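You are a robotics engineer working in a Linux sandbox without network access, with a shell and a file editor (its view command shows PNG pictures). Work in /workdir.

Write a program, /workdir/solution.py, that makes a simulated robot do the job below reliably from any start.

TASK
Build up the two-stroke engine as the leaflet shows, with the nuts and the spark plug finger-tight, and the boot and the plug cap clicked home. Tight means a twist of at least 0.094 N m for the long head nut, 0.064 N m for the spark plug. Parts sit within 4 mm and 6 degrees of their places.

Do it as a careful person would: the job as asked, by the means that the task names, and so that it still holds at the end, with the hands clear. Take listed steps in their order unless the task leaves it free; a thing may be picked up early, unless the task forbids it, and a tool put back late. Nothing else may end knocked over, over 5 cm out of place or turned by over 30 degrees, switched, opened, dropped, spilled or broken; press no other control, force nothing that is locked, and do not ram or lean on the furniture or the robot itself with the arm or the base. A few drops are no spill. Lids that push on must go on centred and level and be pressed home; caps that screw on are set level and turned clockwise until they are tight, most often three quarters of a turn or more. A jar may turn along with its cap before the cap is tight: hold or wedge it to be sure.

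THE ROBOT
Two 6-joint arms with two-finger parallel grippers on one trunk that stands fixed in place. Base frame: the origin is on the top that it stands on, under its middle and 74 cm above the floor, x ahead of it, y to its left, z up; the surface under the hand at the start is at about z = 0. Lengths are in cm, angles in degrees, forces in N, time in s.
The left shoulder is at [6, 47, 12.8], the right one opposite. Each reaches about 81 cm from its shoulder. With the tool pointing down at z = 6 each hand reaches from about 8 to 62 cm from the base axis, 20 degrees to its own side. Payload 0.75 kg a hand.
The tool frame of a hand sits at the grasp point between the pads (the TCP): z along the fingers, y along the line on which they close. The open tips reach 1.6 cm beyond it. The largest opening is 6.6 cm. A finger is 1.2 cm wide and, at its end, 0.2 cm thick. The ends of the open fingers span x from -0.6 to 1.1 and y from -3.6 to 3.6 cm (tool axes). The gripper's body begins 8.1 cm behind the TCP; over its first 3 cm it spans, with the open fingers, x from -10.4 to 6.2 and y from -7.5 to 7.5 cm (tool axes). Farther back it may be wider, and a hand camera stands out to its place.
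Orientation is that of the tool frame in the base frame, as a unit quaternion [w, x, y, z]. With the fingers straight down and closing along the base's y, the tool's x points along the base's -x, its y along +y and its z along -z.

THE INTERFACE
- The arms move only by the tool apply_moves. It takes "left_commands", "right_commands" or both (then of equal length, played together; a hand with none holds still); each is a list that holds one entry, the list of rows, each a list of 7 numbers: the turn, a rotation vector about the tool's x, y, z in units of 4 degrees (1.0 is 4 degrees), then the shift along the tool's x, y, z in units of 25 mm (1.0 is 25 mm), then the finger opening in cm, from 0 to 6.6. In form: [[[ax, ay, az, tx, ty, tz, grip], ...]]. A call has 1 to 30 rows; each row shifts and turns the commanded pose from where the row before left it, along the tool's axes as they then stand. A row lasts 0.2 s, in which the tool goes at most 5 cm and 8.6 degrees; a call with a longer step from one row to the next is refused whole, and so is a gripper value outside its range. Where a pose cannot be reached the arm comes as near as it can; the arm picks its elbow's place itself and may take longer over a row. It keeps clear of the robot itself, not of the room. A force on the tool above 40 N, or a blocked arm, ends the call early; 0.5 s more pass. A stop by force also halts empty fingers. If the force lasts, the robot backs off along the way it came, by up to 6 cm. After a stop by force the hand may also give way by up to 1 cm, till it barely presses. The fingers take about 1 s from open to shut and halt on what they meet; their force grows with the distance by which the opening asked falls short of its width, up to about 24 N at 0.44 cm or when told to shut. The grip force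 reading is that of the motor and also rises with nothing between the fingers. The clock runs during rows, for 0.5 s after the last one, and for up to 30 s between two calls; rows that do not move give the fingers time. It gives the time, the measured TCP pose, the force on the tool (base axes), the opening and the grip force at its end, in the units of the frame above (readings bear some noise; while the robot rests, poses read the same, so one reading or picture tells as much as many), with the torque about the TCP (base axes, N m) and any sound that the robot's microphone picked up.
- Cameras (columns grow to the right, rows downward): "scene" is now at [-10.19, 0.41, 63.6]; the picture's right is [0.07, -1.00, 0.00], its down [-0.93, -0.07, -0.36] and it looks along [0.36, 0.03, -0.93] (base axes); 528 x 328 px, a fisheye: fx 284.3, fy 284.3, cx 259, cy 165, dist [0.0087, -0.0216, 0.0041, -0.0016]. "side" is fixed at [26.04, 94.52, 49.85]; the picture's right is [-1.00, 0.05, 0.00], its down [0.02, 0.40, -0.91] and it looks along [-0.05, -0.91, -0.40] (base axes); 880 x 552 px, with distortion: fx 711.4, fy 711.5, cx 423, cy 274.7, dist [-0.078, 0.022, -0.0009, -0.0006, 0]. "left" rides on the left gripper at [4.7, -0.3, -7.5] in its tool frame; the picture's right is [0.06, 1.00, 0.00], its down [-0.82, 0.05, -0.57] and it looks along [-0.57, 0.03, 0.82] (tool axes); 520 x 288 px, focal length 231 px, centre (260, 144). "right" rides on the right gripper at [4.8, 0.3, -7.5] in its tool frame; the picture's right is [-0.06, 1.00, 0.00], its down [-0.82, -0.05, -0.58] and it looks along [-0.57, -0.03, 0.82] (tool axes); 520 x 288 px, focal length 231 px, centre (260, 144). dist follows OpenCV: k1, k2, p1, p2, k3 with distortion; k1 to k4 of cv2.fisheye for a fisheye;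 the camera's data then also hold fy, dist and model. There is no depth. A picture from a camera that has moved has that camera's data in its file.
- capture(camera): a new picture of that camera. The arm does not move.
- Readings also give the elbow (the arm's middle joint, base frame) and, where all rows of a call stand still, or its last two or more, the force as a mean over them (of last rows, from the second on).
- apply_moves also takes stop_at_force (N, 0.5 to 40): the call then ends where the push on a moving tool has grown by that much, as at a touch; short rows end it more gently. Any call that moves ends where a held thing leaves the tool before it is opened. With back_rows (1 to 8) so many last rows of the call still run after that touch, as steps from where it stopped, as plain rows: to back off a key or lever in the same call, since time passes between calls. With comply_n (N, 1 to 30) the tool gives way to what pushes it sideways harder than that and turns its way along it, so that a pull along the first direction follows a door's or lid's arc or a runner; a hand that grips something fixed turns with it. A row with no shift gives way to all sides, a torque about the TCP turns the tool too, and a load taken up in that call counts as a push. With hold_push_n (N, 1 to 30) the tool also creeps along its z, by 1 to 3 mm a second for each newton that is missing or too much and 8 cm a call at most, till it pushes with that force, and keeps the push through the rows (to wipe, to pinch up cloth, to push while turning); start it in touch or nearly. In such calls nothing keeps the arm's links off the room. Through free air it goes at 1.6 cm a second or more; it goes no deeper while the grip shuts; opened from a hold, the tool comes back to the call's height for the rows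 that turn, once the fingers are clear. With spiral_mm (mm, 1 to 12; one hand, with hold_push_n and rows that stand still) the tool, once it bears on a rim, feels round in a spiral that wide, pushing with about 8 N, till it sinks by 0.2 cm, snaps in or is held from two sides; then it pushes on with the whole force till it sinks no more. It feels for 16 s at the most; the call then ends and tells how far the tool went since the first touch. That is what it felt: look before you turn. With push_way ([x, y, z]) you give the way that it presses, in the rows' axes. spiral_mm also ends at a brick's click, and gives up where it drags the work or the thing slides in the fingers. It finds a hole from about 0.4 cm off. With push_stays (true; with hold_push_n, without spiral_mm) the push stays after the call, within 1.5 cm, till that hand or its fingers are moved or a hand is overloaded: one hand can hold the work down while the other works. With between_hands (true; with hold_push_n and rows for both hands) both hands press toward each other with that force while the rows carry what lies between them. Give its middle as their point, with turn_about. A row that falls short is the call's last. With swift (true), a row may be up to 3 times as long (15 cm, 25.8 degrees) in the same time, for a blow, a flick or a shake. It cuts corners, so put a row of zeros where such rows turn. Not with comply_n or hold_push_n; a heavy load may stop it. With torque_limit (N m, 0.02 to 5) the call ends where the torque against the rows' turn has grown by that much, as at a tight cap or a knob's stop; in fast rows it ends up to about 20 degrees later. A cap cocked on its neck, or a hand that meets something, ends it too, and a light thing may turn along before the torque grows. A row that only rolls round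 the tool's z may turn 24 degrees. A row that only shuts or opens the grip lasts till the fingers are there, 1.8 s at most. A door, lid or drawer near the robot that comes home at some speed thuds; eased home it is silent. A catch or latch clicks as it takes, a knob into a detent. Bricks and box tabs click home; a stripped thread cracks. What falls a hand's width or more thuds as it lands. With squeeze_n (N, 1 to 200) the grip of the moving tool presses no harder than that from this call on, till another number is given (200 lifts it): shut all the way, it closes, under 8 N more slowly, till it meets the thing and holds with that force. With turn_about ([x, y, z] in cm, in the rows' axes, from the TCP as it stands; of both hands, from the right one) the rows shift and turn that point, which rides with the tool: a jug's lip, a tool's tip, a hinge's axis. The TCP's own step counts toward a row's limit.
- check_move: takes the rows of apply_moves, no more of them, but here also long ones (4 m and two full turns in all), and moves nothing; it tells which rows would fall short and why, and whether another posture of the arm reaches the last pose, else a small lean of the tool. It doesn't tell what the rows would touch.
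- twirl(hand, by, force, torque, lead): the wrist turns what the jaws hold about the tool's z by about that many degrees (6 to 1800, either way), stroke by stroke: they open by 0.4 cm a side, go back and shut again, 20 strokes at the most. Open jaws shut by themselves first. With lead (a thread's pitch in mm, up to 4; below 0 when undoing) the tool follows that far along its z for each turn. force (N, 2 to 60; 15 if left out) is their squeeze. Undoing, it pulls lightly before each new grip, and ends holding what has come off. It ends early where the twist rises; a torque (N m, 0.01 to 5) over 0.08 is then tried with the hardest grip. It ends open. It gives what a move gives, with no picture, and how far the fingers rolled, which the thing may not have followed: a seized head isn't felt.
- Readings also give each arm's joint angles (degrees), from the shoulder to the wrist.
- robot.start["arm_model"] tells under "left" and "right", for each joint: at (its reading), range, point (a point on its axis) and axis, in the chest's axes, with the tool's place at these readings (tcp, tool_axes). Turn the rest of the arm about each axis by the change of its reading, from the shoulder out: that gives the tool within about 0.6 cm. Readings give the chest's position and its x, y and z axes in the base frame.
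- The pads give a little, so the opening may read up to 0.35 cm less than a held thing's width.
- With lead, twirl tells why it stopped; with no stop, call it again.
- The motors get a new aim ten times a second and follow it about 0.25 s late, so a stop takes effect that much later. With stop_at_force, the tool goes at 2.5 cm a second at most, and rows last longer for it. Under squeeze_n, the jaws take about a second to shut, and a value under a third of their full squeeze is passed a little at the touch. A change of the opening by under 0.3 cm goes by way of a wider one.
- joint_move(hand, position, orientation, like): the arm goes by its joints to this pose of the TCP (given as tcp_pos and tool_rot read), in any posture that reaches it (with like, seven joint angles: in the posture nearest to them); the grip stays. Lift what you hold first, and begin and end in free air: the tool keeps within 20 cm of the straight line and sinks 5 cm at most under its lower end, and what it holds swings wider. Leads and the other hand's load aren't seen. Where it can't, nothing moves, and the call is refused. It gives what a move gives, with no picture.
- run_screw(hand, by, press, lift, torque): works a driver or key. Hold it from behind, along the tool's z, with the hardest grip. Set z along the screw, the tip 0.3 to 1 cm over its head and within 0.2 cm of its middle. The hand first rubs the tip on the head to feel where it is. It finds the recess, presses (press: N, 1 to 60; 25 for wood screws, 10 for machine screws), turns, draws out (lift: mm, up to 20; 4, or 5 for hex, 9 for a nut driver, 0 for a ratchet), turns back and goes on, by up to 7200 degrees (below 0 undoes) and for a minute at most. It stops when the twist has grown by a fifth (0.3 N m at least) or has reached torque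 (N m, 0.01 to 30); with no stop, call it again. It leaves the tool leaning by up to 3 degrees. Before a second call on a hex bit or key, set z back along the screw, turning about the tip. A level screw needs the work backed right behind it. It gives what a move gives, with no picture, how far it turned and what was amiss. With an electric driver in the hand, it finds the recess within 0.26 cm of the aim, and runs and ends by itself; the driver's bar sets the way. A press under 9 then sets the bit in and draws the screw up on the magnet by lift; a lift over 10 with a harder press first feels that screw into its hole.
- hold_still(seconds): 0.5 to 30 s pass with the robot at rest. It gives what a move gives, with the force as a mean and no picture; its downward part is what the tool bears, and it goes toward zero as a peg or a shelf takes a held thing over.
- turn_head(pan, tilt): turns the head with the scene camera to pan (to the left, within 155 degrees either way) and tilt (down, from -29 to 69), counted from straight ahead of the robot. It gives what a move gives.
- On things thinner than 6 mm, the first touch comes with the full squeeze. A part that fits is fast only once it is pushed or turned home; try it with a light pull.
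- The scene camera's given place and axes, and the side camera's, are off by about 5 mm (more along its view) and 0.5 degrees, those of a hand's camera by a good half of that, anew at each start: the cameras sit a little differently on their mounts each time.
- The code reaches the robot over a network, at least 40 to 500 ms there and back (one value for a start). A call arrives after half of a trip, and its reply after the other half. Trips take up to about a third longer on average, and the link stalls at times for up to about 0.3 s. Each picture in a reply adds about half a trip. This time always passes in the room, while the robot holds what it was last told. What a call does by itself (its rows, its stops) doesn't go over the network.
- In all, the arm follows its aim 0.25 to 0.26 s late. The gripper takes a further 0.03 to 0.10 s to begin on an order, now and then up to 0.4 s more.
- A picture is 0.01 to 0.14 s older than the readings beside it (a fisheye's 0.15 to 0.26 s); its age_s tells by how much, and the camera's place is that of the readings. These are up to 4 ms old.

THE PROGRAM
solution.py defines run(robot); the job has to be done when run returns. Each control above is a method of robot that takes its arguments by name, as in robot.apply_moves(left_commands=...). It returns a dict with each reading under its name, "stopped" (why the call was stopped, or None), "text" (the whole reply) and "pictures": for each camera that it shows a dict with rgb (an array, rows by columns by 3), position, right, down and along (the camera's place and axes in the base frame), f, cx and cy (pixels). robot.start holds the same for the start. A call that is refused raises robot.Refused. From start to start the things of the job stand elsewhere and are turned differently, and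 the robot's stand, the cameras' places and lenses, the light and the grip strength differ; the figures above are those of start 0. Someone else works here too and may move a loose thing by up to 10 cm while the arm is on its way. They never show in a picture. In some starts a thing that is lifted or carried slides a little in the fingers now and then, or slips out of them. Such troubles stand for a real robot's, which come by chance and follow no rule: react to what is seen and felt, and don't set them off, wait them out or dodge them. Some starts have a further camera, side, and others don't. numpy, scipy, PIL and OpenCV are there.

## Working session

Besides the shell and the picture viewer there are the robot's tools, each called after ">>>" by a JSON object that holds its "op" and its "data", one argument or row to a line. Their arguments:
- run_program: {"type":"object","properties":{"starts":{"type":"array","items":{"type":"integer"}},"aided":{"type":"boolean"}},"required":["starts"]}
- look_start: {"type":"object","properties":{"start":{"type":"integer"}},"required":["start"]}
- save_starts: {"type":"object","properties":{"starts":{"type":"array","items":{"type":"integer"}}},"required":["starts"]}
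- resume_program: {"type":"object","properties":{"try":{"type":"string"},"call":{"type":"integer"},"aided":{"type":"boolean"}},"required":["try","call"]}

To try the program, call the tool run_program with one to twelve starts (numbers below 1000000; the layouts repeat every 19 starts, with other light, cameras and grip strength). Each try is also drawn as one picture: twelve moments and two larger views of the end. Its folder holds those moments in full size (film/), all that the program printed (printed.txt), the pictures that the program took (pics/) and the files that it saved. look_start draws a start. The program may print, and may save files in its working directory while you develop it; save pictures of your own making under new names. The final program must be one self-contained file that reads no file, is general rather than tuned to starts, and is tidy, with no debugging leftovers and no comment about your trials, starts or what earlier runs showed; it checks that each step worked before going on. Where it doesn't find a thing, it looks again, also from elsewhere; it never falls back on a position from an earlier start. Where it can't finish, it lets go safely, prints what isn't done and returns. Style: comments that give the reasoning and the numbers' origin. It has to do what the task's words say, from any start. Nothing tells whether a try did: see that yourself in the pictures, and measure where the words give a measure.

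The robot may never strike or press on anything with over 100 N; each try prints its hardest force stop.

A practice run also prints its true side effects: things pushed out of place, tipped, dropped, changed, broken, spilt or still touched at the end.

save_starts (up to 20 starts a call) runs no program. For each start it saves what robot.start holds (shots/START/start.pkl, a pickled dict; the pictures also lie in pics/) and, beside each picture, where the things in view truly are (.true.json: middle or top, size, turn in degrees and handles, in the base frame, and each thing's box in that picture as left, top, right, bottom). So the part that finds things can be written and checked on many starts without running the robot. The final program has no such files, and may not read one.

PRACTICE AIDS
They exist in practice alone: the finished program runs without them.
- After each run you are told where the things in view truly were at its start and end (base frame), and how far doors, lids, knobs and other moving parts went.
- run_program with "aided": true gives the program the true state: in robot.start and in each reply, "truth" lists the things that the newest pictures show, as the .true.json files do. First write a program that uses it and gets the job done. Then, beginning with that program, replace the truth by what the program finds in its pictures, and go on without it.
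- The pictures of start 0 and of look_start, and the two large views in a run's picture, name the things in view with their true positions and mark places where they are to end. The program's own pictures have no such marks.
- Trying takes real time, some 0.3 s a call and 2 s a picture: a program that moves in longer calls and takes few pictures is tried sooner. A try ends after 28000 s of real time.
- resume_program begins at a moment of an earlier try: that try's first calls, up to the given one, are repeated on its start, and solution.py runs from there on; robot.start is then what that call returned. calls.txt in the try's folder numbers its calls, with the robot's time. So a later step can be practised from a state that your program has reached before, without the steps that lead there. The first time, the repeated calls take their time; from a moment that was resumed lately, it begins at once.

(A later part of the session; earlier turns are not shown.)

```bash
cd /workdir; cat src/h_parts.py
```

```text
# ======================================================================================
# Finding the parts: whatever differs in colour from the table and the mat is tried against
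# each part's silhouettes in each way that it can lie, and the best are fitted by their edges.
# ======================================================================================

def hue(rgb):
    """Colour without brightness. It is a logarithm, so a camera's colour cast only shifts it."""
    logs = np.log(np.asarray(rgb, np.float32) + 8)
    return logs - logs.mean(-1, keepdims=True)


# The things' hues, less that of grey.
PAINTS = {paint: np.float32([red, -red - blue, blue]) for paint, (red, blue) in {
    "grey": (0, 0), "blue": (-0.34, 0.37), "red": (0.74, -0.46), "green": (-0.17, -0.05), "copper": (0.42, -0.46),
    "brass": (0.25, -0.39), "wood": (0.2, -0.23), "mat": (-0.16, 0.07)}.items()}


@functools.cache
def ways_to_lie(name):
    """The distinct rotations, but for a turn about the vertical, in which a part can lie, each
    with the degrees that it takes to tip it over. Standing as in the engine comes first."""
    faces = []
    for normal, tip in sorted(SHAPES[name].faces(), key=lambda face: face[0][2] > -0.999):
        if tip > 3 and all(angle(turn(yaw * Z) @ normal, other) > 12 for other, _ in faces for yaw in KINDS[name].turns):
            faces.append((normal, tip))
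    return [(swing(normal, -Z), tip) for normal, tip in faces]


def lying(scene, shape, R, at):
    """The pose in which a shape turned by R has its middle over at and touches the mat or table."""
    T = pose(at, R) @ pose(-shape.middle)
    return raised(T, scene.floor(at) - place(T, shape.points)[:, 2].min())


class Finder:
    """Looks for parts in some views, where they show things that aren't known yet."""

    def __init__(self, scene, views):
        self.scene, self.views, self.hue, self.odd = scene, views, {}, {}
        self.doubts = []    # places that need a closer look, each with the part that was taken to be there
        for view in views:
            view.T = scene.bench.T @ view.on_bench
            self.odd[view] = np.ones(view.size[::-1], np.float32)
            for shape, T in view.fingers:
                self.odd[view] *= 1 - cv2.dilate(view.cover(shape, T), None, iterations=3)
        self.explain(HOLDERS, scene.bench.T)
        self.explain(MAST, np.eye(4))
        for arm in scene.arms:
            self.explain(ARM_BASE, pose(arm.shoulder * (1, 1, 0)))
        scattered = [t for t in scene.things if t.name in SCATTERED and not t.built_in]
        for thing in scene.things:
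            if thing not in (scene.bench, *scattered):
                self.explain(thing.shape, thing.T)
        for view in views:
            self.compare(view)
        for thing in scattered:
            # Where the bare table shows in place of a part, the part has been moved.
            pixels = np.concatenate([self.odd[v][v.cover(thing.shape, inv(v.T) @ thing.T) > 0] for v in views])
            if pixels.sum() < -0.6 * len(pixels) - 30:
                say('  gone',thing.name,pixels.mean())
                scene.things.remove(thing)
            else:
                self.explain(thing.shape, thing.T)

    def compare(self, view):
        """Rate each pixel: 1 where it is unlike the mat or table that it should show, -1 where it
        is like it, and 0 where there is no telling. Each picture gives its own usual colours."""
        rays = view.rays(np.stack(np.meshgrid(*map(np.arange, view.size)), -1)) @ view.on_bench[:3, :3].T
        low, high = (view.on_bench[:2, 3] + rays[..., :2] * (view.on_bench[2, 3] - z) / np.maximum(-rays[..., 2:], 1e-3)
                     for z in (0, MAT_HIGH[2]))
        on_mat = [((p > MAT_LOW[:2]) & (p < MAT_HIGH[:2])).all(-1) for p in (low, high)]
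        rgb = cv2.GaussianBlur(view.rgb.astype(np.float32), (0, 0), 0.7)
        hues, light, odd, cast = hue(rgb), rgb.mean(2), np.zeros_like(self.odd[view]), 0
        for paint, area in (("mat", on_mat[1]), ("wood", (np.abs(low) < TABLE).all(-1) & ~on_mat[0] & ~on_mat[1])):
            area = (cv2.erode(area.astype(np.uint8), None) > 0) & (self.odd[view] > 0)
            if area.sum() > 500:
                usual, bright = np.median(hues[area], 0), np.median(light[area])
                cast = usual - PAINTS[paint]
                away = length(hues[area] - usual) / length(PAINTS[paint])
                # Steel mirrors the colour of what it stands on, but darker than its surroundings.
                around = cv2.medianBlur(np.where(area, light, bright).astype(np.uint8), 41)[area] + 1.0
                # Wood grain and stains stray a third of the way to grey, and a fifth in brightness.
                odd[area] = np.max([(away - 0.5) / 0.2, (0.73 - light[area] / around) / 0.1,
                                    (0.35 - light[area] / bright) / 0.1], 0).clip(-1, 1)
        self.hue[view], self.odd[view] = (np.nonzero(odd > 0), hues[odd > 0] - cast), odd

    def explain(self, shape, T):
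        for view in self.views:
            self.odd[view] *= 1 - cv2.dilate(view.cover(shape, inv(view.T) @ T), None, iterations=2)

    def seeds(self, odd, radius, count):
        """Places where all views agree that there is something about so big."""
        spacing = 0.4
        p = table_points(self.scene, spacing)[0]
        shape, filled = (len(np.unique(p[:, 0])), -1), 0
        for height in (0, 0.7, 1.4):
            votes = np.zeros((2, len(p)))
            for view in self.views:
                Q = place(inv(view.T), p + height * Z)
                vote = sample(odd[view], view.project(Q))[:, 0] * (Q[:, 2] > 1) * np.minimum(1, 40 / length(Q))
                votes += vote.clip(0), -vote.clip(None, 0)
            filled = filled + np.clip((votes[0] - 1.5 * votes[1] - 0.6) / (votes.sum(0) + 0.5), 0, 1)
        filled = cv2.GaussianBlur(filled.reshape(shape), (0, 0), 0.35 * radius / spacing)
        peaks = (filled == cv2.dilate(filled, None, iterations=int(0.8 * radius / spacing) + 1)) & (filled > 0.15)
        return p[peaks.ravel()][np.argsort(-filled[peaks])[:count]]

    def best_views(self, at, radius):
        """Up to five views that show the place large and from different sides."""
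        points, merit, chosen = at + np.array([(x, y, 0.5) for x, y in ring(radius / 2, 8)]), {}, []
        for view in self.views:
            lines = sight_lines(self.scene, view, view.T, view.fingers, points, 90, 0.35)
            merit[view] = lines.any(1).mean() ** 2 / length(at - view.T[:3, 3])
        while len(chosen) < 5 and max(merit.values()) > 0.004:
            chosen.append(max(merit, key=merit.get))
            for view in merit:
                merit[view] *= min(1, 0.4 + angle(view.T[:3, 3] - at, chosen[-1].T[:3, 3] - at) / 40) * (view not in chosen)
        return chosen

    def silhouettes(self, name, odd, at, views):
        """Poses near at, for each way to lie and each turn, with the cm2 of odd pixels that each
        accounts for, less those of the usual ones that it would hide. The best come first."""
        shape, half, poses = SHAPES[name], 14, []
        # Only a look at its end tells which way up a nut stands; that is left till it is gripped.
        for R in (R for R, _ in ways_to_lie(name) if name != "nut" or R[2, 2] > -0.9):
            yaws = range(0, 360 // len(KINDS[name].turns) if abs(R[2, 2]) > 0.999 else 360, 15)
            poses += [lying(self.scene, shape, turn(yaw * Z) @ R, at) for yaw in yaws]
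        steps = np.linspace(-1, 1, 13) * (0.5 * shape.radius + 0.5)
        shifts = np.array([(x, y, self.scene.floor(at + (x, y, 0)) - self.scene.floor(at)) for x in steps for y in steps])
        areas, grid = 0, np.stack(np.meshgrid(*[np.arange(-half, half + 1)] * 2), -1).reshape(-1, 2)
        for view in views:
            # The silhouettes are drawn small, in cells of so many pixels.
            C, middle = inv(view.T), at + 0.6 * shape.radius * Z
            centre, Q = view.project(place(C, middle)), place(C, middle)
            cell = 1.25 * shape.radius / half * view.f[0] / Q[2]
            masks = np.zeros((len(poses), 2 * half + 1, 2 * half + 1), np.float32)
            for solid in shape.solids:
                corners = (view.project(np.array([place(C @ T, solid.points) for T in poses])) - centre) / cell + half
                for mask, points in zip(masks, np.int32(8 * corners)):
                    cv2.fillConvexPoly(mask, cv2.convexHull(points), 1, shift=3)
            windows = sample(cv2.GaussianBlur(odd[view], (0, 0), 0.4 * cell), view.project(place(C, middle + shifts))[:, None] + cell * grid)
            areas = areas + masks.reshape(len(poses), -1) @ windows[..., 0].T * (cell * length(Q) / view.f[0]) ** 2 / len(views)
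        return sorted(((area.max(), pose(shifts[area.argmax()]) @ T) for area, T in zip(areas, poses)), key=lambda entry: -entry[0])

    def fit(self, shape, T, views):
        """Fit a shape by its edges, starting from T. Returns the share of them found, and the pose."""
        scene, points = self.scene, place(T, shape.skin(0.5))
        others = [(t.shape, t.T) for t in scene.things if t is not scene.bench
                  and length(t.middle - T[:3, 3]) < 2 * t.shape.radius + 6] + [(HOLDERS, scene.bench.T)]
        # On the mat's edge, or against something else, a part may be tilted.
        uneven = np.ptp([scene.floor(points + d) for d in 0.8 * np.array([X, -X, Y, -Y])]) > 0 or any(
            cKDTree(place(To, other.skin(0.5))).query(points)[0].min() < 0.6 for other, To in others)
        doubt = spread(0.25 + 0.05 * shape.radius, 9 if uneven else 1.5, 0.5 if uneven else 0.1, 8)
        doubt = pivoted(doubt, T[:3, :3] @ shape.middle)
        rough, information = Outlines(views, shape, T, others, 70), np.linalg.inv(doubt)
        starts = search(lambda d, blur: rough.score(many_nudged(T, d), blur), doubt, 1200 if uneven else 400, 2, (2, 1.2, 0.7))
        fine = Outlines(views, shape, nudged(T, starts[0]), others, 250)
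        fits = [nudged(T, refine(fine, T, d, information, (2, 1.5))[0]) for d in starts]
        return max(((float(fine.score(fit, 0.7)), fit) for fit in fits), key=lambda entry: entry[0])

    def painted(self, view, paint):
        """The view's ratings, with the odd pixels of another paint counting against."""
        odd, (pixels, hues) = self.odd[view].copy(), self.hue[view]
        gaps = {other: length(hues - PAINTS[other]) for other in PAINTS}
        own = np.min([gaps[like] for like in ((paint, "wood", "mat") if paint == "grey" else (paint,))], 0)
        odd[pixels] *= np.where(own < np.min(list(gaps.values()), 0) + 0.1, 1, -0.3)
        return odd

    def best_pose(self, name, poses, views):
        """Fit the best two turns of each way to lie. Returns the best fit's merit and pose."""
        tried = []
        for area, T in poses:
            alike = [other for _, _, other in tried if angle(T[2, :3], other[2, :3]) < 10]
            if area > 0.7 * poses[0][0] and len(alike) < 2 + (name == "barrel") and len(tried) < 9 and all(
                    min(length(rotvec(other[:3, :3] @ turn(yaw * Z) @ T[:3, :3].T)) for yaw in KINDS[name].turns) > 35
                    and (T[2, 2] ** 2 > 0.5 or angle(T[:3, 2], other[:3, 2]) > 35) for other in alike):
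                score, fit = self.fit(SHAPES[name], T, views)
                # Parts are seldom upside down, and some look nearly the same that way.
                tried.append((score + 0.2 * (area / poses[0][0] - 1) + 0.05 * min(fit[2, 2], 0), fit, T))
        return max(tried, key=lambda entry: entry[0])[:2]

    def find(self, name, count):
        """Up to so many parts of that name, which are added to the scene."""
        shape, candidates, fits, things = SHAPES[name], [], [], []
        odd = {view: self.painted(view, shape.solids[0].paint) for view in self.views}
        usual = ConvexHull(shape.points).area / 4    # a convex body's mean silhouette
        for at in self.seeds(odd, shape.radius, count + 3):
            views = self.best_views(at, shape.radius)
            if len(views) > 1:
                candidates.append((self.silhouettes(name, odd, at, views), views))
        for poses, views in sorted(candidates, key=lambda entry: -entry[0][0][0]):
            fill = min(poses[0][0] / usual, 1)
            if fill > 0.15 and sum(merit > 0.3 + 0.3 * fill for merit, *_ in fits) < count:
                score, T = self.best_pose(name, poses, views)
                fits.append((score + 0.3 * fill * (score > 0.1), T, sum(length((v.T - T)[:3, 3]) < 27 for v in views) > 1))
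                say('  seed',name,place(T,shape.middle),'tilt',round(angle(T[:3,2],Z)),len(views),'fill %.2f score %.2f'%(fill,score),fits[-1][2])
        for merit, T, close in sorted(fits, key=lambda entry: -entry[0]):
            # Two things cannot be in one place.
            taken = any(t.shape.holds(place(inv(t.T) @ T, shape.middle)) for t in self.scene.things if t is not self.scene.bench)
            if len(things) < count and not taken:
                if merit > 0.3:
                    things.append(self.scene.add(name, shape, T, pivoted(spread(0.2, 3, 0.07, 4), T[:3, :3] @ shape.middle)))
                    self.explain(shape, T)
                # A clear find has a merit of 0.55 to 0.9; what doesn't stand upright is easily misread.
                if not close and (merit < 0.55 or T[2, 2] < 0.9):
                    self.doubts.append((place(T, shape.middle), things[-1] if merit > 0.3 else None))
        return things


def find_parts(scene, views, name=None):
    """Find those of the scattered parts that aren't known, and one of the given name, looking
    closer wherever there is doubt. Returns the views with the closer ones added."""
    for last in (False, False, False, True):
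        finder = Finder(scene, views)
        missing = Counter(SCATTERED) - Counter(t.name for t in scene.things)
        if name and not loose_parts(scene, name):
            missing[name] = max(missing[name], 1)
        for entry in missing.items():
            finder.find(*entry)
        if last or not finder.doubts:
            return views
        for at, _ in sorted(finder.doubts, key=lambda doubt: doubt[0][1]):
            views = survey(scene, at + np.c_[ring(1.5, 6), np.zeros(6)], views, 2, 18, 2)
        scene.things = [t for t in scene.things if t not in [thing for _, thing in finder.doubts]]


def loose_parts(scene, name):
    return [t for t in scene.things if t.name == name and not t.built_in]


def take_stock(scene):
    """Find the engine, calibrate both arms on it and find the parts."""
    for arm in scene.arms:
        arm.sync()
        arm.line(arm.parking, 4)
    views = [find_engine(scene)]
    # These are only expected; like all parts they are looked at before they are gripped.
    for name, at in HELD_READY:
        scene.add(name, SHAPES[name], scene.bench.T @ pose(at), spread(0.3, 0.5, 0.05, 2))
    for arm in scene.arms:
        views += calibrate(scene, arm)
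    scene.margin = 1.5
    points, free = table_points(scene, 3.0)
    find_parts(scene, survey(scene, points[free], views))


def seek(scene, name, near=None):
    """Look afresh for a part: round the place near first, then all over the table, at last from lower down."""
    (points, free), views = table_points(scene, 2.5), []
    for radius, distance, most in ((14, 30, 4), (np.inf, 33, 9), (np.inf, 23, 16))[near is None:]:
        around = free if near is None else free & (length((points - near)[:, :2]) < radius)
        views = survey(scene, points[around], views, 3, distance, most) if around.any() else views
        views = find_parts(scene, views, name) if views else views
        if loose_parts(scene, name):
            return
    raise Trouble("it is nowhere to be seen")


def make_out(scene, arm, part, slack, enough):
    """Look at a part from where the arm is and, if that doesn't bear it out, from two more sides.
    Returns the view that does, or None."""
    rim = place(part.T, np.c_[ring(part.shape.high[0], 6), np.full(6, part.shape.high[2] + 0.2)])
    for arm in itertools.chain([arm] * bool(arm), tour(scene, rim, sides=2, distance=20, most=2)):
        view = scene.look(arm, {part: pivoted(slack, part.T[:3, :3] @ part.shape.middle)})
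        say('  make_out',part.name,round(view.scores[part],2),part.middle,tru(part))
        if view.scores[part] > enough:
            return view
    return None


def right_way_round(view, nut):
    """A nut is open at one end only. If the view shows an end, see whether it has a dark hole
    in its middle, and turn the nut's pose round if that is not as believed."""
    line = unit(place(inv(nut.T), view.T[:3, 3]) - nut.shape.middle)
    if abs(line[2]) > 0.5:
        end = nut.shape.high[2] * (line[2] > 0)
        rings = [view.project(place(inv(view.T) @ nut.T, np.c_[ring(r), np.full(24, end)])) for r in (0.15, 0.48)]
        inner, outer = (np.median(sample(np.float32(view.rgb), uv)) for uv in rings)
        say('  nut end',line[2].round(2),inner,outer)
        if (inner < 0.7 * outer) == (line[2] > 0):
            nut.value = nut.T @ pose(2 * nut.shape.middle, turn(180 * X))


def look_into(scene, nut):
    """Look at one end of a lying nut, from as low and as straight on as an arm can."""
    rooms = [Room(scene, arm, alone=True) for arm in scene.arms]
    for (aside, tilt), distance, end, room in itertools.product(
            ((0, 30), (20, 30), (-20, 30), (0, 15), (35, 35), (-35, 35), (0, -75)), (16, 23), (0, 180), rooms):
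        arm, T = room.arm, viewpoint(nut.middle, bearing(nut.T[:, 2]) + end + aside, tilt, distance)
        q = arm.joints(T)
        if (leeway(q) > 3 and room.clearance(q[None], WIDE)[0] > 1.5
                and sight_lines(scene, arm.lens, T @ arm.mount.value, [], nut.middle[None], 30, 0).any()):
            arm.grip = WIDE
            scene.go(arm, T)
            view = scene.look(arm, {nut: pivoted(spread(0.3, 3, 0.1, 8), nut.T[:3, :3] @ nut.shape.middle)})
            say('  look_into',view.scores[nut],nut.middle,nut.T[:3,2],tru(nut))
            if view.scores[nut] > 0.25:
                return right_way_round(view, nut)
```

```bash
cd /workdir; cat src/i_hands.py
```

```text
# ======================================================================================
# Choosing a grip. It must do both where the part lies and at its seat; if none does, the
# part is first set down in another way or place, and gripped anew.
# ======================================================================================

def grip_poses(height, closings, leans):
    """The tool in a part's frame, for each direction for the jaws to close in and each lean about it."""
    T = np.tile(pose(height * Z), (len(closings), len(leans), 1, 1))
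    T[..., :3, :3] = about(Z, np.array(closings)[:, None] - 90) @ about(Y, np.array(leans)) @ DOWN
    return T.reshape(-1, 4, 4) @ pose(-PINCH)


def grips_on(part):
    """All grips on a part, and its width in each. On a round part one of them closes level."""
    level = bearing(np.cross(part.T[2, :3], Z))
    sets = [(grip_poses(height, np.array(closings) + level * (closings is ROUND), range(-180, 180, 5)), width)
            for height, width, closings in KINDS[part.name].grips]
    return np.vstack([grips for grips, _ in sets]), np.concatenate([np.full(len(grips), width) for grips, width in sets])


def backed(T, distance):
    """The tool drawn back half upward and half along its fingers."""
    T = np.array(T)
    T[..., :3, 3] += distance * unit(Z - T[..., :3, 2])
    return T


def draw_back(arm):
    """Take the open fingers off the part between them."""
    arm.line(arm.within_reach(backed(arm.tool(), 3)), 0.8, push=down(0))


def screwed(T, axis, degrees):
    """T turned clockwise about the vertical through the point axis."""
    return pose(axis, turn(-degrees * Z)) @ pose(-axis) @ T


def tips_lift(scene, T):
    """How far the tool must be raised for the closed fingertips to stay 2 mm over the mat or table."""
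    tips = np.array([(x, y, 1.6) for x in (-0.11, 0.87) for y in (-0.5, 0.5)]) @ np.swapaxes(T[..., :3, :3], -1, -2)
    tips = tips + T[..., None, :3, 3]
    return np.maximum(scene.floor(tips) + 0.2 - tips[..., 2], 0).max(-1)


class Site:
    """Poses that a part may have at its seat or else on the table, and what it costs each arm to hold it
    in each of them by each grip. At first only reach counts; check() adds what the hand would come near."""

    def __init__(self, scene, rooms, part, poses, grips, widths, seated=False):
        self.rooms, self.part, self.poses, self.seated, kind = rooms, part, poses, seated, KINDS[part.name]
        upward = np.einsum("ni,gij->ngj", poses[:, 2, :3], grips[:, :3, :3])
        usable = (upward[..., 2] < (0.2 if seated else -0.4)) & (np.abs(upward[..., 1]) < 0.4)
        n, g = np.nonzero(usable)
        # With a round part many pairs of pose and grip come to the same; they share one entry.
        marks = ((poses[n] @ grips[g]).reshape(-1, 16) @ scene.rng.normal(size=16)).round(10)
        _, first, entries = np.unique(marks, return_index=True, return_inverse=True)
        self.entry = np.full(usable.shape, -1)
        self.entry[n, g], n, g = entries, n[first], g[first]
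        tools, upward, self.widths = poses[n] @ grips[g], upward[n, g], widths[g]
        if seated:
            # The camera looks along the part's axis at a lean of 29 degrees, which shows best where it
            # is sideways. A slim part should be seen a little from the side, too, to show its tilt.
            lean, slim = np.degrees(np.arctan2(upward[:, 0], -upward[:, 2])), part.shape.high[2] > 2.5 * part.shape.high[0]
            cost = np.abs(np.abs(lean - 29) - (15 if slim else 4)) / 12 + np.maximum(np.abs(lean) - 60, 0) / 5
            low = raised(tools, kind.let_go)
            self.way = [low, backed(low, 3), raised(tools, kind.entry + 1.5), raised(tools, (kind.entry + kind.let_go) / 2)]
            self.way += [screwed(low, poses[0, :3, 3], FIRST_TURN + 5)] * bool(kind.pitch)
        else:
            lift = tips_lift(scene, tools)
            tools[:, 2, 3] += lift
            over_floor = (tools[:, 2, :3] @ HAND_CORNERS[:, :3].T - HAND_CORNERS[:, 3]).min(1) + tools[:, 2, 3] - scene.floor(tools[:, :3, 3])
            cost = np.where((lift < 0.56) & (over_floor > -0.1), 5 * lift + 8 * (lift > 0.3) + 6 * np.abs(upward[:, 1]), np.inf)
            self.way = [tools, backed(tools, 1), backed(tools, 3), backed(tools, 6), raised(tools, 5)]
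        # After a mishap chance has a say, so that the next try is a different one.
        self.cost = np.full((2, len(tools) + 1), np.inf)
        for costs, arm in zip(self.cost, scene.arms):
            q = np.array([arm.joints(way) for way in self.way])
            spare = leeway(q).min(0) * (np.ptp(q, axis=0).max(-1) < 90)
            costs[:-1] = np.where(spare > 0.5, cost + 8 / np.clip(spare, 0.5, 20) + scene.mishaps * scene.rng.random(len(tools)), np.inf)
        self.openings = {}

    def costs(self, n=slice(None)):
        """By arm, pose and grip."""
        return self.cost[:, self.entry[n]]

    def check(self, a, n, g):
        """Add the cost of the narrowest gap for one arm, pose and grip. Returns the whole cost."""
        k, room = self.entry[n, g], self.rooms[a]
        if (a, k) not in self.openings:
            tools = np.array([way[k] for way in self.way])
            q = room.arm.joints(tools)

            def gap(opening, slim):
                hand = hand_at(opening)
                own = [self.part.shape.tree.query(place(inv(self.poses[n]) @ T, hand[:, :3]), distance_upper_bound=1.2)[0] - slim * hand[:, 3]
                       for T in ([raised(tools[0], -KINDS[self.part.name].let_go)] if self.seated else tools[:3])]
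                # The part itself and its seat are known more exactly than the rest.
                return round(min(np.min(own) + 0.3, room.clearance(q, opening, enough=0.6, slim=slim).min() + 0.2 * self.seated, 0.6), 1)
            openings = np.unique(np.minimum(self.widths[k] + np.array((0.8, 1.3) if self.seated else (0.7, 1.2, 2.4)), WIDE))
            # In a tight spot the hand may do with less than its usual allowance, at a price.
            for slim, price in ((1, 0), (0.4, 10)):
                widest, self.openings[a, k] = max((gap(opening, slim), opening) for opening in openings)
                if widest > 0.05:
                    break
            self.cost[a, k] += price + 8 * (0.6 - widest) if widest > 0.05 else np.inf
        return self.cost[a, k]

    def opening(self, a, n, g):
        return self.openings[a, self.entry[n, g]]


def resting_places(scene, room, part):
    """Poses in which the part lies firmly on level, free spots, and a cost for how easily each tips."""
    (p, free), foot = table_points(scene, 2.0), min(part.shape.radius + 1, 5)
    free &= np.ptp([scene.floor(p + d) for d in foot * np.array([X, -X, Y, -Y])], axis=0) == 0
    gaps = room.tree.query(p + Z)[0] * free * (np.abs(p[:, :2] - (30, 0)) < (18, 48)).all(1)
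    order = np.argsort(3 * scene.rng.random(len(p)) - np.minimum(gaps, foot + 8))
    spots = thinned(p[order[gaps[order] > foot]] * (1, 1, 0), 18)[:9]
    # Of the sides that look the same, the one that is away from the hand comes to lie below.
    below, turns = part.value[2, :3] if part.hand else -part.T[2, :3], KINDS[part.name].turns
    ways = [(min((R @ turn(yaw * Z) for yaw in (ROUND if turns is HEX else turns)), key=lambda R: R[2] @ below), tip)
            for R, tip in ways_to_lie(part.name) if tip > 7 and R[2, 2] > -0.9]
    options = [(lying(scene, part.shape, turn(yaw * Z) @ R, at), 20 / tip) for R, tip in ways for yaw in range(0, 360, 30) for at in spots]
    options = [(T, cost) for T, cost in options if room.tree.query(place(T, part.shape.skin(1.0)))[0].min() > 1.2]
    return np.reshape([T for T, _ in options], (-1, 4, 4)), np.array([cost for _, cost in options])


@dataclass
class Move:
    arm: Arm
    grip: np.ndarray    # the tool in the part's frame
    width: float
    goal: np.ndarray    # the part's pose at the end
    final: bool         # whether that is its seat
    take: float         # the jaws' openings before and after
    leave: float


def plan_move(scene, part, seat, regrip=False):
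    """The best next move for a part that lies somewhere or is held. With regrip it is to be set down."""
    kind, rooms = KINDS[part.name], [Room(scene, arm, [part], True) for arm in scene.arms]
    site = functools.partial(Site, scene, rooms, part)
    ends = np.array([spun(seat, yaw) for yaw in (ROUND if kind.pitch else kind.turns)])
    grips, widths = (inv(part.value)[None], np.array([part.hand.width])) if part.hand else grips_on(part)
    here = None if part.hand else site(part.T[None], grips, widths)
    holding = np.where([arm is part.hand for arm in scene.arms], 0, np.inf)[:, None, None]

    def cheapest(there, after, check_after):
        """The cost and move from here to there. after() gives what each pose costs from there on, and
        check_after checks this for one pose. Only what looks cheapest so far gets checked."""
        best, patience = (np.inf, None), 600
        while patience > 0:
            total = (here.costs() if here else holding) + there.costs() + after()[:, None]
            a, n, g = np.unravel_index(total.argmin(), total.shape)
            if total[a, n, g] >= best[0] - 0.4:
                break
            cost = here.check(a, 0, g) if here else 0
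            cost += there.check(a, n, g) if cost < np.inf else 0
            cost += check_after(n) if cost < np.inf else 0
            if cost < best[0]:
                best = cost, Move(scene.arms[a], grips[g], widths[g], there.poses[n], there.seated,
                                  here and here.opening(a, 0, g), there.opening(a, n, g))
            patience -= 8 if best[1] else 1
        return best
    end = site(ends, grips, widths, True)
    options = [] if regrip else [cheapest(end, lambda: np.zeros(len(ends)), lambda n: 0)]
    poses, unsteady = resting_places(scene, rooms[0], part) if regrip or options[0][0] > 12 else ((), ())
    if len(poses):
        stage = again = site(poses, grips, widths)
        if part.hand:
            again, end = site(poses, *grips_on(part)), site(ends, *grips_on(part), True)
        # Where even the next grip would not reach the seat, it is best to get the part more upright.
        detour = 30 + np.degrees(np.arccos(poses[:, 2, 2].clip(-1, 1))) / 6

        def after():
            return np.minimum((again.costs() + end.costs().min(1, keepdims=True)).min((0, 2)), detour) + unsteady + 6

        def check_after(n):
            for _ in range(12):
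                finish = end.costs()
                second = again.costs(n) + finish.min(1)
                a, g = np.unravel_index(second.argmin(), second.shape)
                cost = again.check(a, n, g) + end.check(a, finish[a, :, g].argmin(), g) if second[a, g] < detour[n] else np.inf
                if cost < second[a, g] + 3 or second[a, g] >= detour[n]:
                    break
            return min(cost, detour[n]) + unsteady[n] + 6
        options.append(cheapest(stage, after, check_after))
    move = min(options, key=lambda option: option[0], default=(0, None))[1]
    if move is None:
        raise Trouble("no grip can be found")
    say('plan',part.name,move.arm.side,np.array([o[0] for o in options]),'lean %.0f'%np.degrees(np.arctan2(move.grip[2,0],-move.grip[2,2])),'final',move.final,np.array([move.take or 0,move.leave]),'' if move.final else (move.goal[:3,3],round(angle(move.goal[:3,2],Z))))
    return move


# ======================================================================================
# Picking a part up and setting it down.
# ======================================================================================

def approach(scene, part, move):
    """Bring the open hand close over the part, looking twice. False if the part turns out to lie
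    differently, so that the grip must be chosen anew."""
    arm, planned = move.arm, part.T @ move.grip
    arm.grip = move.take
    scene.go(arm, backed(planned, 6))
    for last in (False, True):
        q = arm.q
        # From so close a part shows 45 % or more of its outline, and an empty place under 30 %.
        view = make_out(scene, arm, part, spread(0.6, 3, 0.1, 10), 0.15 if part.made_sure else 0.35)
        if view is None:
            scene.things.remove(part)
            raise Trouble("it is not where it was")
        if part.name == "nut" and last:
            right_way_round(view, part)
        change = offset(part.T @ move.grip, planned)
        if travel(q, arm.q) > 1 or length(change[:3]) > 0.6 or length(change[3:]) > 7:
            part.made_sure = True
            return False
        if not last:
            arm.line(backed(part.T @ move.grip, 2), 1.2)
    return True


def pick(scene, part, move, height):
    """Close the hand that stands over the part on it, and lift it by height."""
    arm, T = move.arm, part.T @ move.grip
    T, part.made_sure = raised(T, tips_lift(scene, T)), False
    arm.line(raised(T, 0.3), 0.7)
    arm.settle(T, PINCH, (0.08, 0.08, 0.06 if part.shape.high[2] < 1 else 0.12, 1, 1, 1))
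    if place(part.T, part.shape.points)[:, 2].max() < scene.floor(part.middle) + 0.6:
        # A flat part on the table can only be had with the fingertips on the table.
        arm.line(raised(T, -0.4), 0.3, push=down(1))
    arm.grip = 0
    arm.send([arm.aim] * 3)
    say('  width',arm.width,arm.reply[arm.side+'_grasp_force'],'of',move.width,arm.gap(T,PINCH))
    # The pads give by up to 0.35 cm.
    if not -0.4 < arm.width - move.width < 0.25:
        raise Trouble(f"the jaws closed to {arm.width} cm")
    # The jaws have centred the part and turned it square to the pads.
    held = inv(arm.tool()) @ part.T
    pinch = held @ move.grip @ pose(PINCH)
    held = pose(pinch[:3, 3] * (1, 0, 1), swing(pinch[:3, 1], Y)) @ pose(-pinch[:3, 3]) @ held
    part.reset(held, pivoted(np.diag([0.08, 0.03, 0.08, 0.8, 1.5, 0.8]) ** 2, PINCH - held[:3, 3]))
    part.hand, part.clicked, arm.load = arm, False, part
    arm.line(raised(arm.tool(), height), 0.8)
    watch(scene, part)


def watch(scene, part):
    """Look at the held part, which tells whether it has slid in the fingers. Returns its score."""
    if part.hand.width < 0.4:
        raise Trouble("it has slipped out")
    score = scene.look(part.hand).scores[part]
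    say('  in hand',round(score,2),part.middle,round(angle(part.T[:3,2],Z),1),tru(part),'w',part.hand.width)
    return score


def let_go(scene, part, T, doubt, opening):
    """Ease off, open the jaws and draw back. The part is expected to end at T."""
    arm = part.hand
    arm.follow([arm.q], push=down(0))
    arm.load, arm.grip, part.hand = None, opening, None
    part.reset(T, pivoted(doubt, T[:3, :3] @ part.shape.middle))
    arm.follow([arm.q], push=down(0))
    draw_back(arm)


def set_down(scene, part, move):
    """Put the held part on the table, pressing just enough to be sure that it is there."""
    arm = part.hand

    def tool(height):
        T = move.goal @ inv(part.value)
        return raised(T, tips_lift(scene, T) + height)
    scene.go(arm, tool(4), 3)
    watch(scene, part)
    arm.line(tool(0.6), 0.7)
    arm.settle(tool(0.5), PINCH, (0.4, 0.4, 0.2, 1, 1, 3), 3)
    arm.line(tool(-0.25), 0.25, push=down(1))
    let_go(scene, part, pose((part.T - move.goal)[:3, 3] * (1, 1, 0)) @ move.goal, spread(0.2, 2, 0.1, 3), move.leave)
    v=scene.look(arm, {part: pivoted(spread(0.5, 3, 0.2, 8), part.T[:3, :3] @ part.shape.middle)})
    say('  set down',round(v.scores[part],2),part.middle,round(angle(part.T[:3,2],Z),1),tru(part,4))


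def over_seat(part, seat):
    return length((part.T - seat)[:2, 3]) < 2.5 and (part.T - seat)[2, 3] > -1.5


def fetch(scene, part, seat, regrip):
    """Get the part into a hand by a grip that will do at its seat. Returns that last move."""
    if part.name == "nut" and not part.hand and abs(part.T[2, 2]) < 0.7:
        look_into(scene, part)
    for _ in range(12):
        regrip = regrip and part.hand is not None
        move = plan_move(scene, part, seat, regrip)
        if part.hand and move.final:
            return move
        if part.hand:
            set_down(scene, part, move)
        elif approach(scene, part, move):
            # A part that sits badly at its seat has to come off the studs again.
            pick(scene, part, move, max((seat - part.T)[2, 3] + KINDS[part.name].entry + 1.5, 1) if over_seat(part, seat) else 5)
    raise Trouble("it cannot be got into a useful grip")
```

```bash
cd /workdir; cat src/j_mating.py src/k_run.py; cat dev/harness.py
```

```text
# ======================================================================================
# Building a part in. The holes leave under a millimetre of play, about as much as the hand
# misses by, so a part is offered gently, and offered again if it does not go in.
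# ======================================================================================

FIRST_TURN = 40    # degrees that a thread is started by before the hand lets go


class Mating:
    """Brings a held part onto its seat. seat() gives that pose, which gets better with each look."""

    def __init__(self, scene, part, seat, move):
        self.scene, self.part, self.arm, self.kind = scene, part, part.hand, KINDS[part.name]
        self.seat, self.turn, self.opening = seat, inv(seat()) @ move.goal, move.leave
        self.aside = np.zeros(6)
        self.tolerance = np.array([self.kind.play / 2] * 2 + [0.12, 0.8, 0.8, 0.5 if len(self.kind.turns) < 3 else 4])

    def tool(self, height):
        return nudged(raised(self.seat() @ self.turn, height), self.aside) @ inv(self.part.value)

    def height(self):
        return (self.part.T - self.seat())[2, 3]

    def aim(self, height, failures):
        """Hold the part just over height. After two failures the aim spirals out from the middle, and from
        the first on it goes to and fro along the line of sight, where the part's place is least sure."""
        radius, sight = 0.035 * max(failures - 1, 0), unit(self.part.middle - self.arm.camera()[:3, 3])
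        self.aside = radius * np.r_[turn(137.5 * failures * Z)[:, 0], 0, 0, 4 * (-1) ** failures]
        self.aside[:2] += 0.13 * (0, 1, -1, 2)[failures % 4] * sight[:2] * (self.part.shape.radius < 3.8)
        e=self.arm.settle(self.tool(height + 0.3), self.part.value[:3, 3], self.tolerance)
        say('  aim',failures,-e)

    def dip(self, height, push):
        """A short way down, by as few joints as will do."""
        self.arm.step(self.tool(height), self.part.value[:3, 3], self.tolerance * (1, 1, 2, 1.5, 1.5, 1.5), push=down(push))

    def lift_off(self, height, failures):
        self.arm.line(self.tool(height + 0.4), 0.5, push=down(0))
        if failures % 2 == 0 or self.kind.pitch:
            self.part.loosen(spread(0.03, 1))
            watch(self.scene, self.part)

    def lower(self):
        """Down to where the part is let go; wherever it is held up on the way, it is offered anew."""
        kind, level, held_up, failures = self.kind, self.kind.entry, True, 0
        while failures < 14:
            if held_up:
                self.aim(level, failures)
            # The arm presses with about 8 N for each cm that it falls short, so it goes in short stages.
            bottom = max(level - (0.5 if held_up else 1.7), kind.let_go)
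            for push in (0, min(2 + failures / 2, 8)):
                if held_up:
                    self.dip(bottom, push)
                else:
                    self.arm.line(self.tool(bottom), 0.5, push=down(push))
                say('  lower',round(bottom,2),push,offset(self.part.T,self.seat()@self.turn))
                if self.height() < bottom + 0.2:
                    break
            level, held_up = min(self.height(), kind.entry), self.height() >= bottom + 0.2
            # If it keeps stopping just short, that is the seat and the height is misjudged.
            if self.part.clicked or level < kind.let_go + min(0.2 + 0.1 * failures, 0.5, (kind.entry - kind.let_go) / 2.5):
                return
            if held_up:
                failures += 1
                self.lift_off(level, failures)
            else:
                self.aside = np.zeros(6)
        raise Trouble("it does not go on")

    def click(self):
        """Press ever harder till the click is heard; that takes 3 to 10 N."""
        for push in (4, 7, 10, 14, 18):
            if not self.part.clicked:
                self.arm.line(self.tool(min(self.height(), 0.1) - 0.3), 0.5, push=down(push))
                say('  press',push,offset(self.part.T,self.seat()@self.turn),self.part.clicked)
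        if not self.part.clicked:
            raise Trouble("it does not click home")

    def start_thread(self):
        """Set the part on, turn it a little, and try with a light pull whether the thread has caught."""
        arm, kind = self.arm, self.kind
        for failures in range(8):
            self.aim(kind.entry, failures)
            self.dip(kind.let_go - 0.15, 0)
            say('  set on',offset(self.part.T,self.seat()@self.turn))
            if self.height() < kind.let_go + 0.5:
                turns = np.linspace(0, FIRST_TURN, 9)[1:]
                arm.follow(arm.joints([screwed(arm.tool(), self.part.T[:3, 3], a) for a in turns]), push=down(4))
                before = self.height()
                arm.line(raised(arm.tool(), 0.5), 0.25, push=down(0))
                say('  pulled',round(before,2),round(self.height()-before,2))
                if self.height() < before + 0.22:
                    self.part.turned = FIRST_TURN
                    return
            self.lift_off(kind.entry, failures)
        raise Trouble("its thread does not catch")

    def run(self):
        scene, part, kind = self.scene, self.part, self.kind
        scene.go(self.arm, self.tool(kind.entry + 1.5), 3)
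        score = watch(scene, part)
        self.arm.line(self.tool(kind.entry + 0.5), 0.5)
        part.loosen(spread(0.02, 0.3))
        if max(score, watch(scene, part)) < 0.25:
            raise Trouble("how it lies in the fingers cannot be made out")
        if kind.pitch:
            self.start_thread()
            T = raised(spun(self.seat(), bearing((inv(self.seat()) @ part.T)[:, 0])), kind.let_go)
        else:
            self.lower()
            T = self.seat() @ self.turn
        if kind.clicks:
            self.click()
        part.built_in = True
        let_go(scene, part, T, spread(0.06, 0.5, 0.05, 1), self.opening)


def check_seated(scene, arm, part, seat):
    """See that a part sits at its seat, within three quarters of the task's 4 mm and 6 degrees."""
    kind = KINDS[part.name]
    view = make_out(scene, arm, part, spread(0.15, 3, 0.4, 15 if kind.pitch else 2), 0.3)
    gap, tilt = (part.T - seat())[:3, 3], angle(part.T[:3, 2], seat()[:3, 2])
    say('  seated',gap,round(tilt,1),tru(part))
    if "gasket" in part.name and (arm or view):
        return    # it was let go on the studs; if it hangs on them, the next part takes it down
    if view is None and not (part.clicked or part.turned):
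        scene.things.remove(part)
        raise Trouble("it is not at its seat")
    sits = length(gap[:2]) < 0.3 and abs(gap[2] - kind.let_go * bool(kind.pitch)) < 0.3 and tilt < 4.5
    if not (part.clicked or part.turned or sits and not kind.clicks):
        part.built_in = False
        raise Trouble("it does not sit right")


def plan_strokes(scene, part):
    """The arm and lean that can turn a part furthest at a stroke, and the directions of the jaws
    at that stroke's start and end."""
    (height, width, _), closings, best = KINDS[part.name].grips[0], np.arange(0, -360, -5), (0, None)

    def longest(fine, smooth):
        runs = [(next(n for n in range(73) if n == 72 or not fine[(i + n) % 72] or n and not smooth[(i + n) % 72]), i) for i in range(72)]
        return max(runs)

    def merit(count, lean):
        return (5 * count - 5) // 60 * 60 + 200 - 2.5 * abs(lean) + count / 10 + 20 * scene.mishaps * luck if count > 18 else 0
    rooms = [Room(scene, arm, [part], True) for arm in scene.arms]
    for lean, room in itertools.product((0, -8, 8, -15, 15, -22, 22, -30, 30, -40, 40), rooms):
        square, luck = pose(part.T[:3, 3]) @ grip_poses(height, closings, [lean]), scene.rng.random()
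        tools = room.arm.within_reach(square)
        q = room.arm.joints(tools)
        # The pads toe in by 6 degrees, so up to that much askew it is still their tips that pinch.
        fine = (leeway(q) > 1) & (length((tools - square)[:, :3, 2]) < np.radians(5.5))
        smooth = np.abs(q - np.roll(q, 1, 0)).max(1) < 25
        if merit(longest(fine, smooth)[0], lean) > best[0]:
            fine &= room.clearance(q, width + 1.4, enough=0.5) > 0.05
            count, i = longest(fine, smooth)
            if merit(count, lean) > best[0]:
                best = merit(count, lean), (room.arm, lean, closings[i], closings[i] - 5 * count + 5)
    if best[1] is None:
        raise Trouble("no arm can turn it")
    return best[1]


def screw_home(scene, part, seat):
    """Turn a nut or the plug clockwise, stroke by stroke, till it is tight. Most of the way goes quickly,
    in a grip so light that it would slip before it did harm; the end goes slowly, in the full grip."""
    kind = KINDS[part.name]
    (height, width, closings), needed = kind.grips[0], 360 * kind.let_go / kind.pitch
    arm, lean, first, last = plan_strokes(scene, part)
    same, pace = 5 if closings is ROUND else 60, 21 - 0.4 * abs(lean)    # degrees: between like grips; a row
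    say('screw',part.name,arm.side,lean,first,last)

    def tools(closings):
        over = kind.let_go * max(1 - part.turned / needed, 0)
        return arm.within_reach(pose(seat()[:3, 3] + over * Z) @ grip_poses(height, closings, [lean]))

    def stroke(start, end, step, grip, push, **options):
        """The first row only works the jaws."""
        path = arm.joints(tools(np.linspace(start, end, 2 + int(abs(end - start) / step))[1:]))
        ways, arm.grip = np.sign(np.diff(path, axis=0, prepend=[arm.q])), grip
        return arm.send([arm.aim] + [q + arm.lead(q, way, down(push)) for q, way in zip(path, ways)], swift=True, **options)
    at = first - (first - bearing(part.T[:, 0]) - 30) % same
    arm.grip = width + 1.4
    scene.go(arm, arm.within_reach(backed(tools([at])[0], 2.5)))
    scene.look(arm, {part: None})
    arm.line(raised(tools([at])[0], 0.2), 0.7)
    arm.settle(tools([at])[0], PINCH, np.array([0.08, 0.08, 0.15, 1, 1, 3]), 2)
    stops, free, most = 0, True, max(needed, part.turned) + 720
    while stops < 2:
        if part.turned > most:
            raise Trouble("it does not get tight")
        if at - last < 30:
            at, back = at + (first + 2 - at) // same * same, at
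            stroke(back, at, 1.2 * pace, width + 1.4, 0)
        # The twist rises by 0.015 N m a degree once the part is seated, and a stop comes 0.25 s late.
        # The second stop, at a crawl, makes sure of the first.
        quick = free and part.turned < needed - 200
        end, step = (at - (needed - 150 - part.turned), pace) if quick else (at - 30, 2) if stops else (last, 5)
        free = stroke(at, max(end, last), step, width - 0.3 if quick else 0, 3, torque_limit=1.4 * kind.tight)
        if not quick and arm.width < width - 0.4:
            part.turned = 0
            raise Trouble("the jaws find nothing to turn")
        moved = (at - bearing(arm.tool()[:, 1]) + 15) % 360 - 15
        at, part.turned, part.value = at - moved, part.turned + moved, spun(part.T, -moved)
        stops = 0 if free or quick else stops + 1
        say('  turn',quick,free,round(moved),round(part.turned),'w',arm.width,'T',np.array(arm.reply[arm.side+'_ft_torque']),tru(part))
    arm.follow([arm.q], push=down(0))
    arm.jaws(width + 1.4)
    draw_back(arm)
    part.reset(spun(seat(), bearing((inv(seat()) @ part.T)[:, 0])), spread(0.06, 0.5, 0.05, 8))
    # Tight after too few turns may mean a crossed thread, and then the part stands too high.
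    seen = make_out(scene, arm, part, spread(0.1, 2, 0.3, 15), 0.3 if part.turned < 0.75 * needed else -1)
    say('  tight',round(part.turned),(part.T-seat())[:3,3],tru(part))
    if part.turned < 0.75 * needed and (seen is None or (part.T - seat())[2, 3] > 0.3):
        raise Trouble("it is stuck before it is home")


# ======================================================================================
# The job, in the leaflet's order.
# ======================================================================================

STEPS = ([(name, (0, 0)) for name in ("reed block", "boot", "green gasket", "barrel", "copper gasket", "head")]
         + [(name, stud) for name in ("washer", "nut") for stud in STUDS] + [("spark plug", (0, 0)), ("plug cap", (0, 0))])


def recover(scene, part, seat):
    """After a mishap, find out whether the part is still held, and draw the working hand clear."""
    scene.mishaps += 1
    reply = scene.robot.hold_still(seconds=1)
    for arm in scene.arms:
        arm.note(reply)
        if arm.load and arm.width < 0.4:
            # What slips out over its seat has most likely slid down onto it.
            T, part.built_in = part.T, over_seat(part, seat())
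            arm.load = part.hand = None
            part.reset(spun(seat(), bearing(T[:, 0])) if part.built_in else T, spread(0.1, 1, 0.1, 3))
            if not part.built_in:
                scene.things.remove(part)
        if arm.load and part.clicked:
            part.built_in = True
            let_go(scene, part, spun(seat(), bearing(part.T[:, 0])), spread(0.06, 0.5, 0.05, 1), arm.width + 1)
        elif arm.load:
            way_out = (seat() - part.T)[2, 3] + KINDS[part.name].entry + 1.5 if over_seat(part, seat()) else 6 - part.middle[2]
            arm.line(raised(arm.tool(), max(way_out, 0)), 0.5, push=down(0))
        elif not scene.parked(arm):
            arm.jaws(max(arm.width + 1.2, arm.grip))
            if Room(scene, arm).clearance(arm.q[None], arm.grip)[0] < 1.5:
                draw_back(arm)


def build_in(scene, name, stud):
    """One step of the leaflet, tried up to eight times."""
    kind, part, scene.mishaps = KINDS[name], None, 0
    base = next(t for t in scene.things if t.name == kind.on)

    def seat():
        # Nothing on the engine is tilted, so only the place is taken from the part below.
        return pose(place(base.T, np.add(kind.seat, (*stud, 0))), scene.crankcase.T[:3, :3])
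    for attempt in range(8):
        try:
            if part not in scene.things:
                if not loose_parts(scene, name):
                    seek(scene, name, part and part.middle)
                part = loose_parts(scene, name)[0]
            arm = None
            if not part.built_in:
                # A fresh grip often helps, but flat parts are hard to get off the table again.
                move = fetch(scene, part, seat(), attempt % 2 == 0 and attempt > 0 and part.shape.high[2] > 1)
                arm = move.arm
                Mating(scene, part, seat, move).run()
            check_seated(scene, arm, part, seat)
            if kind.pitch:
                screw_home(scene, part, seat)
            return
        except Exception as trouble:    # also a refused call or a fit that breaks down: another try may do
            print(f"{name}: {trouble}")
            mishap(trouble)
            with contextlib.suppress(Trouble, scene.robot.Refused):
                recover(scene, part, seat)
    raise Trouble(f"the {name} could not be built in")


def clear_away(scene):
    """Set down whatever is still held, and take the hands out of the way."""
    for arm in sorted(scene.arms, key=scene.parked):
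        with contextlib.suppress(Trouble, scene.robot.Refused):
            if arm.load:
                set_down(scene, arm.load, plan_move(scene, arm.load, scene.crankcase.T, regrip=True))
            scene.park(arm)


def run(robot):
    scene, steps = Scene(robot), list(STEPS)
    try:
        take_stock(scene)
        while steps:
            build_in(scene, *steps[0])
            del steps[0]
        print("The engine is built up.")
    except (Trouble, robot.Refused) as trouble:
        print(f"Stopped, because {trouble}. Not built in: {', '.join(name for name, _ in steps)}.")
    if scene.crankcase:
        clear_away(scene)

# ---------------- development harness ----------------
import pickle, time, io, os
np.set_printoptions(suppress=True,linewidth=200,precision=2)
def _named():
    N={'CRANKCASE':CRANKCASE,'BENCH':BENCH,'LEAFLET':LEAFLET,'F-1':FINGERS[-1],'F1':FINGERS[1],'MAST':MAST,'HOLDERS':HOLDERS,'ARM_BASE':ARM_BASE}; N.update(SHAPES)
    N.update({'class '+k:v for k,v in globals().items() if isinstance(v,type) and v.__module__==Scene.__module__ and k not in('Spy',)})
    N.update({'kind '+k:v for k,v in globals().get('KINDS',{}).items()})
    return N
def save(obj,f):
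    ids={id(v):k for k,v in _named().items()}
    class P(pickle.Pickler):
        def persistent_id(s,o): return 'robot' if isinstance(o,Spy) else ids.get(id(o))
    with open(f,'wb') as h: P(h,2).dump(obj)
def load(f,robot=None):
    N=_named(); N['robot']=robot
    class U(pickle.Unpickler):
        def persistent_load(s,k): return N[k]
    return U(open(f,'rb')).load()
class TimeUp(BaseException): pass
REAL_LIMIT=125*60
class Spy:
    def __init__(s,r): s.r=r; s.start=r.start; s.Refused=r.Refused; s.n=0; s.clock=0; s.truth=None; s.t0=time.time(); s.log=open('replies.txt','w'); globals()['LOG']=open('log.txt','w')
    def __getattr__(s,k):
        f=getattr(s.r,k)
        def g(**a):
            if time.time()-s.t0>REAL_LIMIT: raise TimeUp
            s.n+=1; r=f(**a); s.clock=r.get('clock',s.clock); s.truth=r.get('truth',s.truth); s.last=r
            if k!='capture':
                side=[h for h in('left','right') if h+'_commands' in a or a.get('hand')==h]
                lines=[l for l in r['text'].split('\n') if not l.startswith(('left_','right_','chest','head pan','clock','truth')) or any(l.startswith(h) for h in side)]
                s.log.write(f'{s.n} {k} t={s.clock} '+' | '.join(lines)[:900]+'\n'); s.log.flush()
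                odd=[l for l in lines if l and not l.startswith(("left_","right_")) and "joints allow" not in l and "stops so far" not in l]
                if odd: say('   ',' | '.join(odd)[:260])
            return r
        return g
SPY=[None]; NPIC=[0]
def say(*a):
    if SPY[0]: LOG.write(' '.join([f'[{SPY[0].n} {SPY[0].clock:.0f}s]',*map(str,a)]).replace('  ',' ').replace('  ',' ')+'\n'); LOG.flush()
    else: print(*a)
def _vstate(v): return {k:x for k,x in v.__dict__.items() if k in('rgb','f','centre','fisheye','T','on_bench','fingers','scores')}
def _vset(v,d):
    T=d['T']; p=dict(rgb=d['rgb'],f=d['f'][0],fy=d['f'][1],cx=d['centre'][0]+.5,cy=d['centre'][1]+.5,position=T[:3,3],right=T[:3,0],down=T[:3,1],along=T[:3,2])
    if d['fisheye'] is not None: p.update(model='fisheye',dist=d['fisheye'])
    v.__init__(p); v.__dict__.update(d)
View.__getstate__=_vstate; View.__setstate__=_vset
_study=Scene.study
def _study2(self,view,arm,*a,**k):
    if SPY[0] is None: return _study(self,view,arm,*a,**k)
    os.makedirs('dbg',exist_ok=True); n=SPY[0].n; lens=[x.lens for x in self.arms]
    for x in self.arms: x.lens=None
    save((self,arm,a,k,view),f'dbg/pre{n}.pkl')
    for x,l in zip(self.arms,lens): x.lens=l
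    _study(self,view,arm,*a,**k)
    C=inv(view.T); save(dict(items=[(t.shape,C@t.T) for t in self.things]+view.fingers,scores={t.name:s for t,s in view.scores.items() if s},truth=SPY[0].truth),f'dbg/post{n}.pkl')
Scene.study=_study2
def checkpoint(obj,label): save(obj,f'ck_{label}.pkl'); say('checkpoint',label)
def true_of(name,near=None):
    T=[t for t in SPY[0].truth or [] if name in t['name']]
    if near is not None: T=sorted(T,key=lambda t:np.linalg.norm(np.array(t['centre'])-near))[:1]
    return [(t['centre'],t['yaw'],t['tilt']) for t in T]
NAMES={'green base gasket':'green gasket','copper head gasket':'copper gasket','finned cylinder barrel':'barrel','cylinder head':'head','thick head washer':'washer','reed valve block':'reed block','long head nut':'nut','spark plug':'spark plug','red plug cap':'plug cap','rubber inlet boot':'boot'}
def tru(part,r=1.6):
    if SPY[0] is None: return ''
    return [(t['centre'],t['yaw'],t['tilt']) for t in SPY[0].truth or [] if NAMES.get(t['name'])==part.name and np.linalg.norm(t['centre']-part.middle)<r] or ''
def mishap(e):
    import traceback
    say('MISHAP',repr(e), traceback.format_exc() if not isinstance(e,Trouble) else [f.name for f in traceback.extract_tb(e.__traceback__)])
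if '_run' not in globals() and 'run' in globals():
    _run=run; _build_in=build_in; _take_stock=take_stock
    def build_in(scene,name,stud):
        say('=====',name,stud,'real',round(time.time()-SPY[0].t0),mem()); _build_in(scene,name,stud); checkpoint(scene,f'{STEPS.index((name,stud))}')
    def take_stock(scene):
        _take_stock(scene); checkpoint(scene,'stock')
        for t in scene.things: say('stock',t.name,t.middle,round(angle(t.T[:3,2],Z)))
    def run(robot):
        robot=SPY[0]=Spy(robot)
        try: _run(robot)
        except TimeUp: print('TIME UP')
        import resource; print('calls',robot.n,'clock',robot.clock,'real',round(time.time()-robot.t0),'cpu',round(time.process_time()),'MB',resource.getrusage(0).ru_maxrss//1000)
def mem():
```

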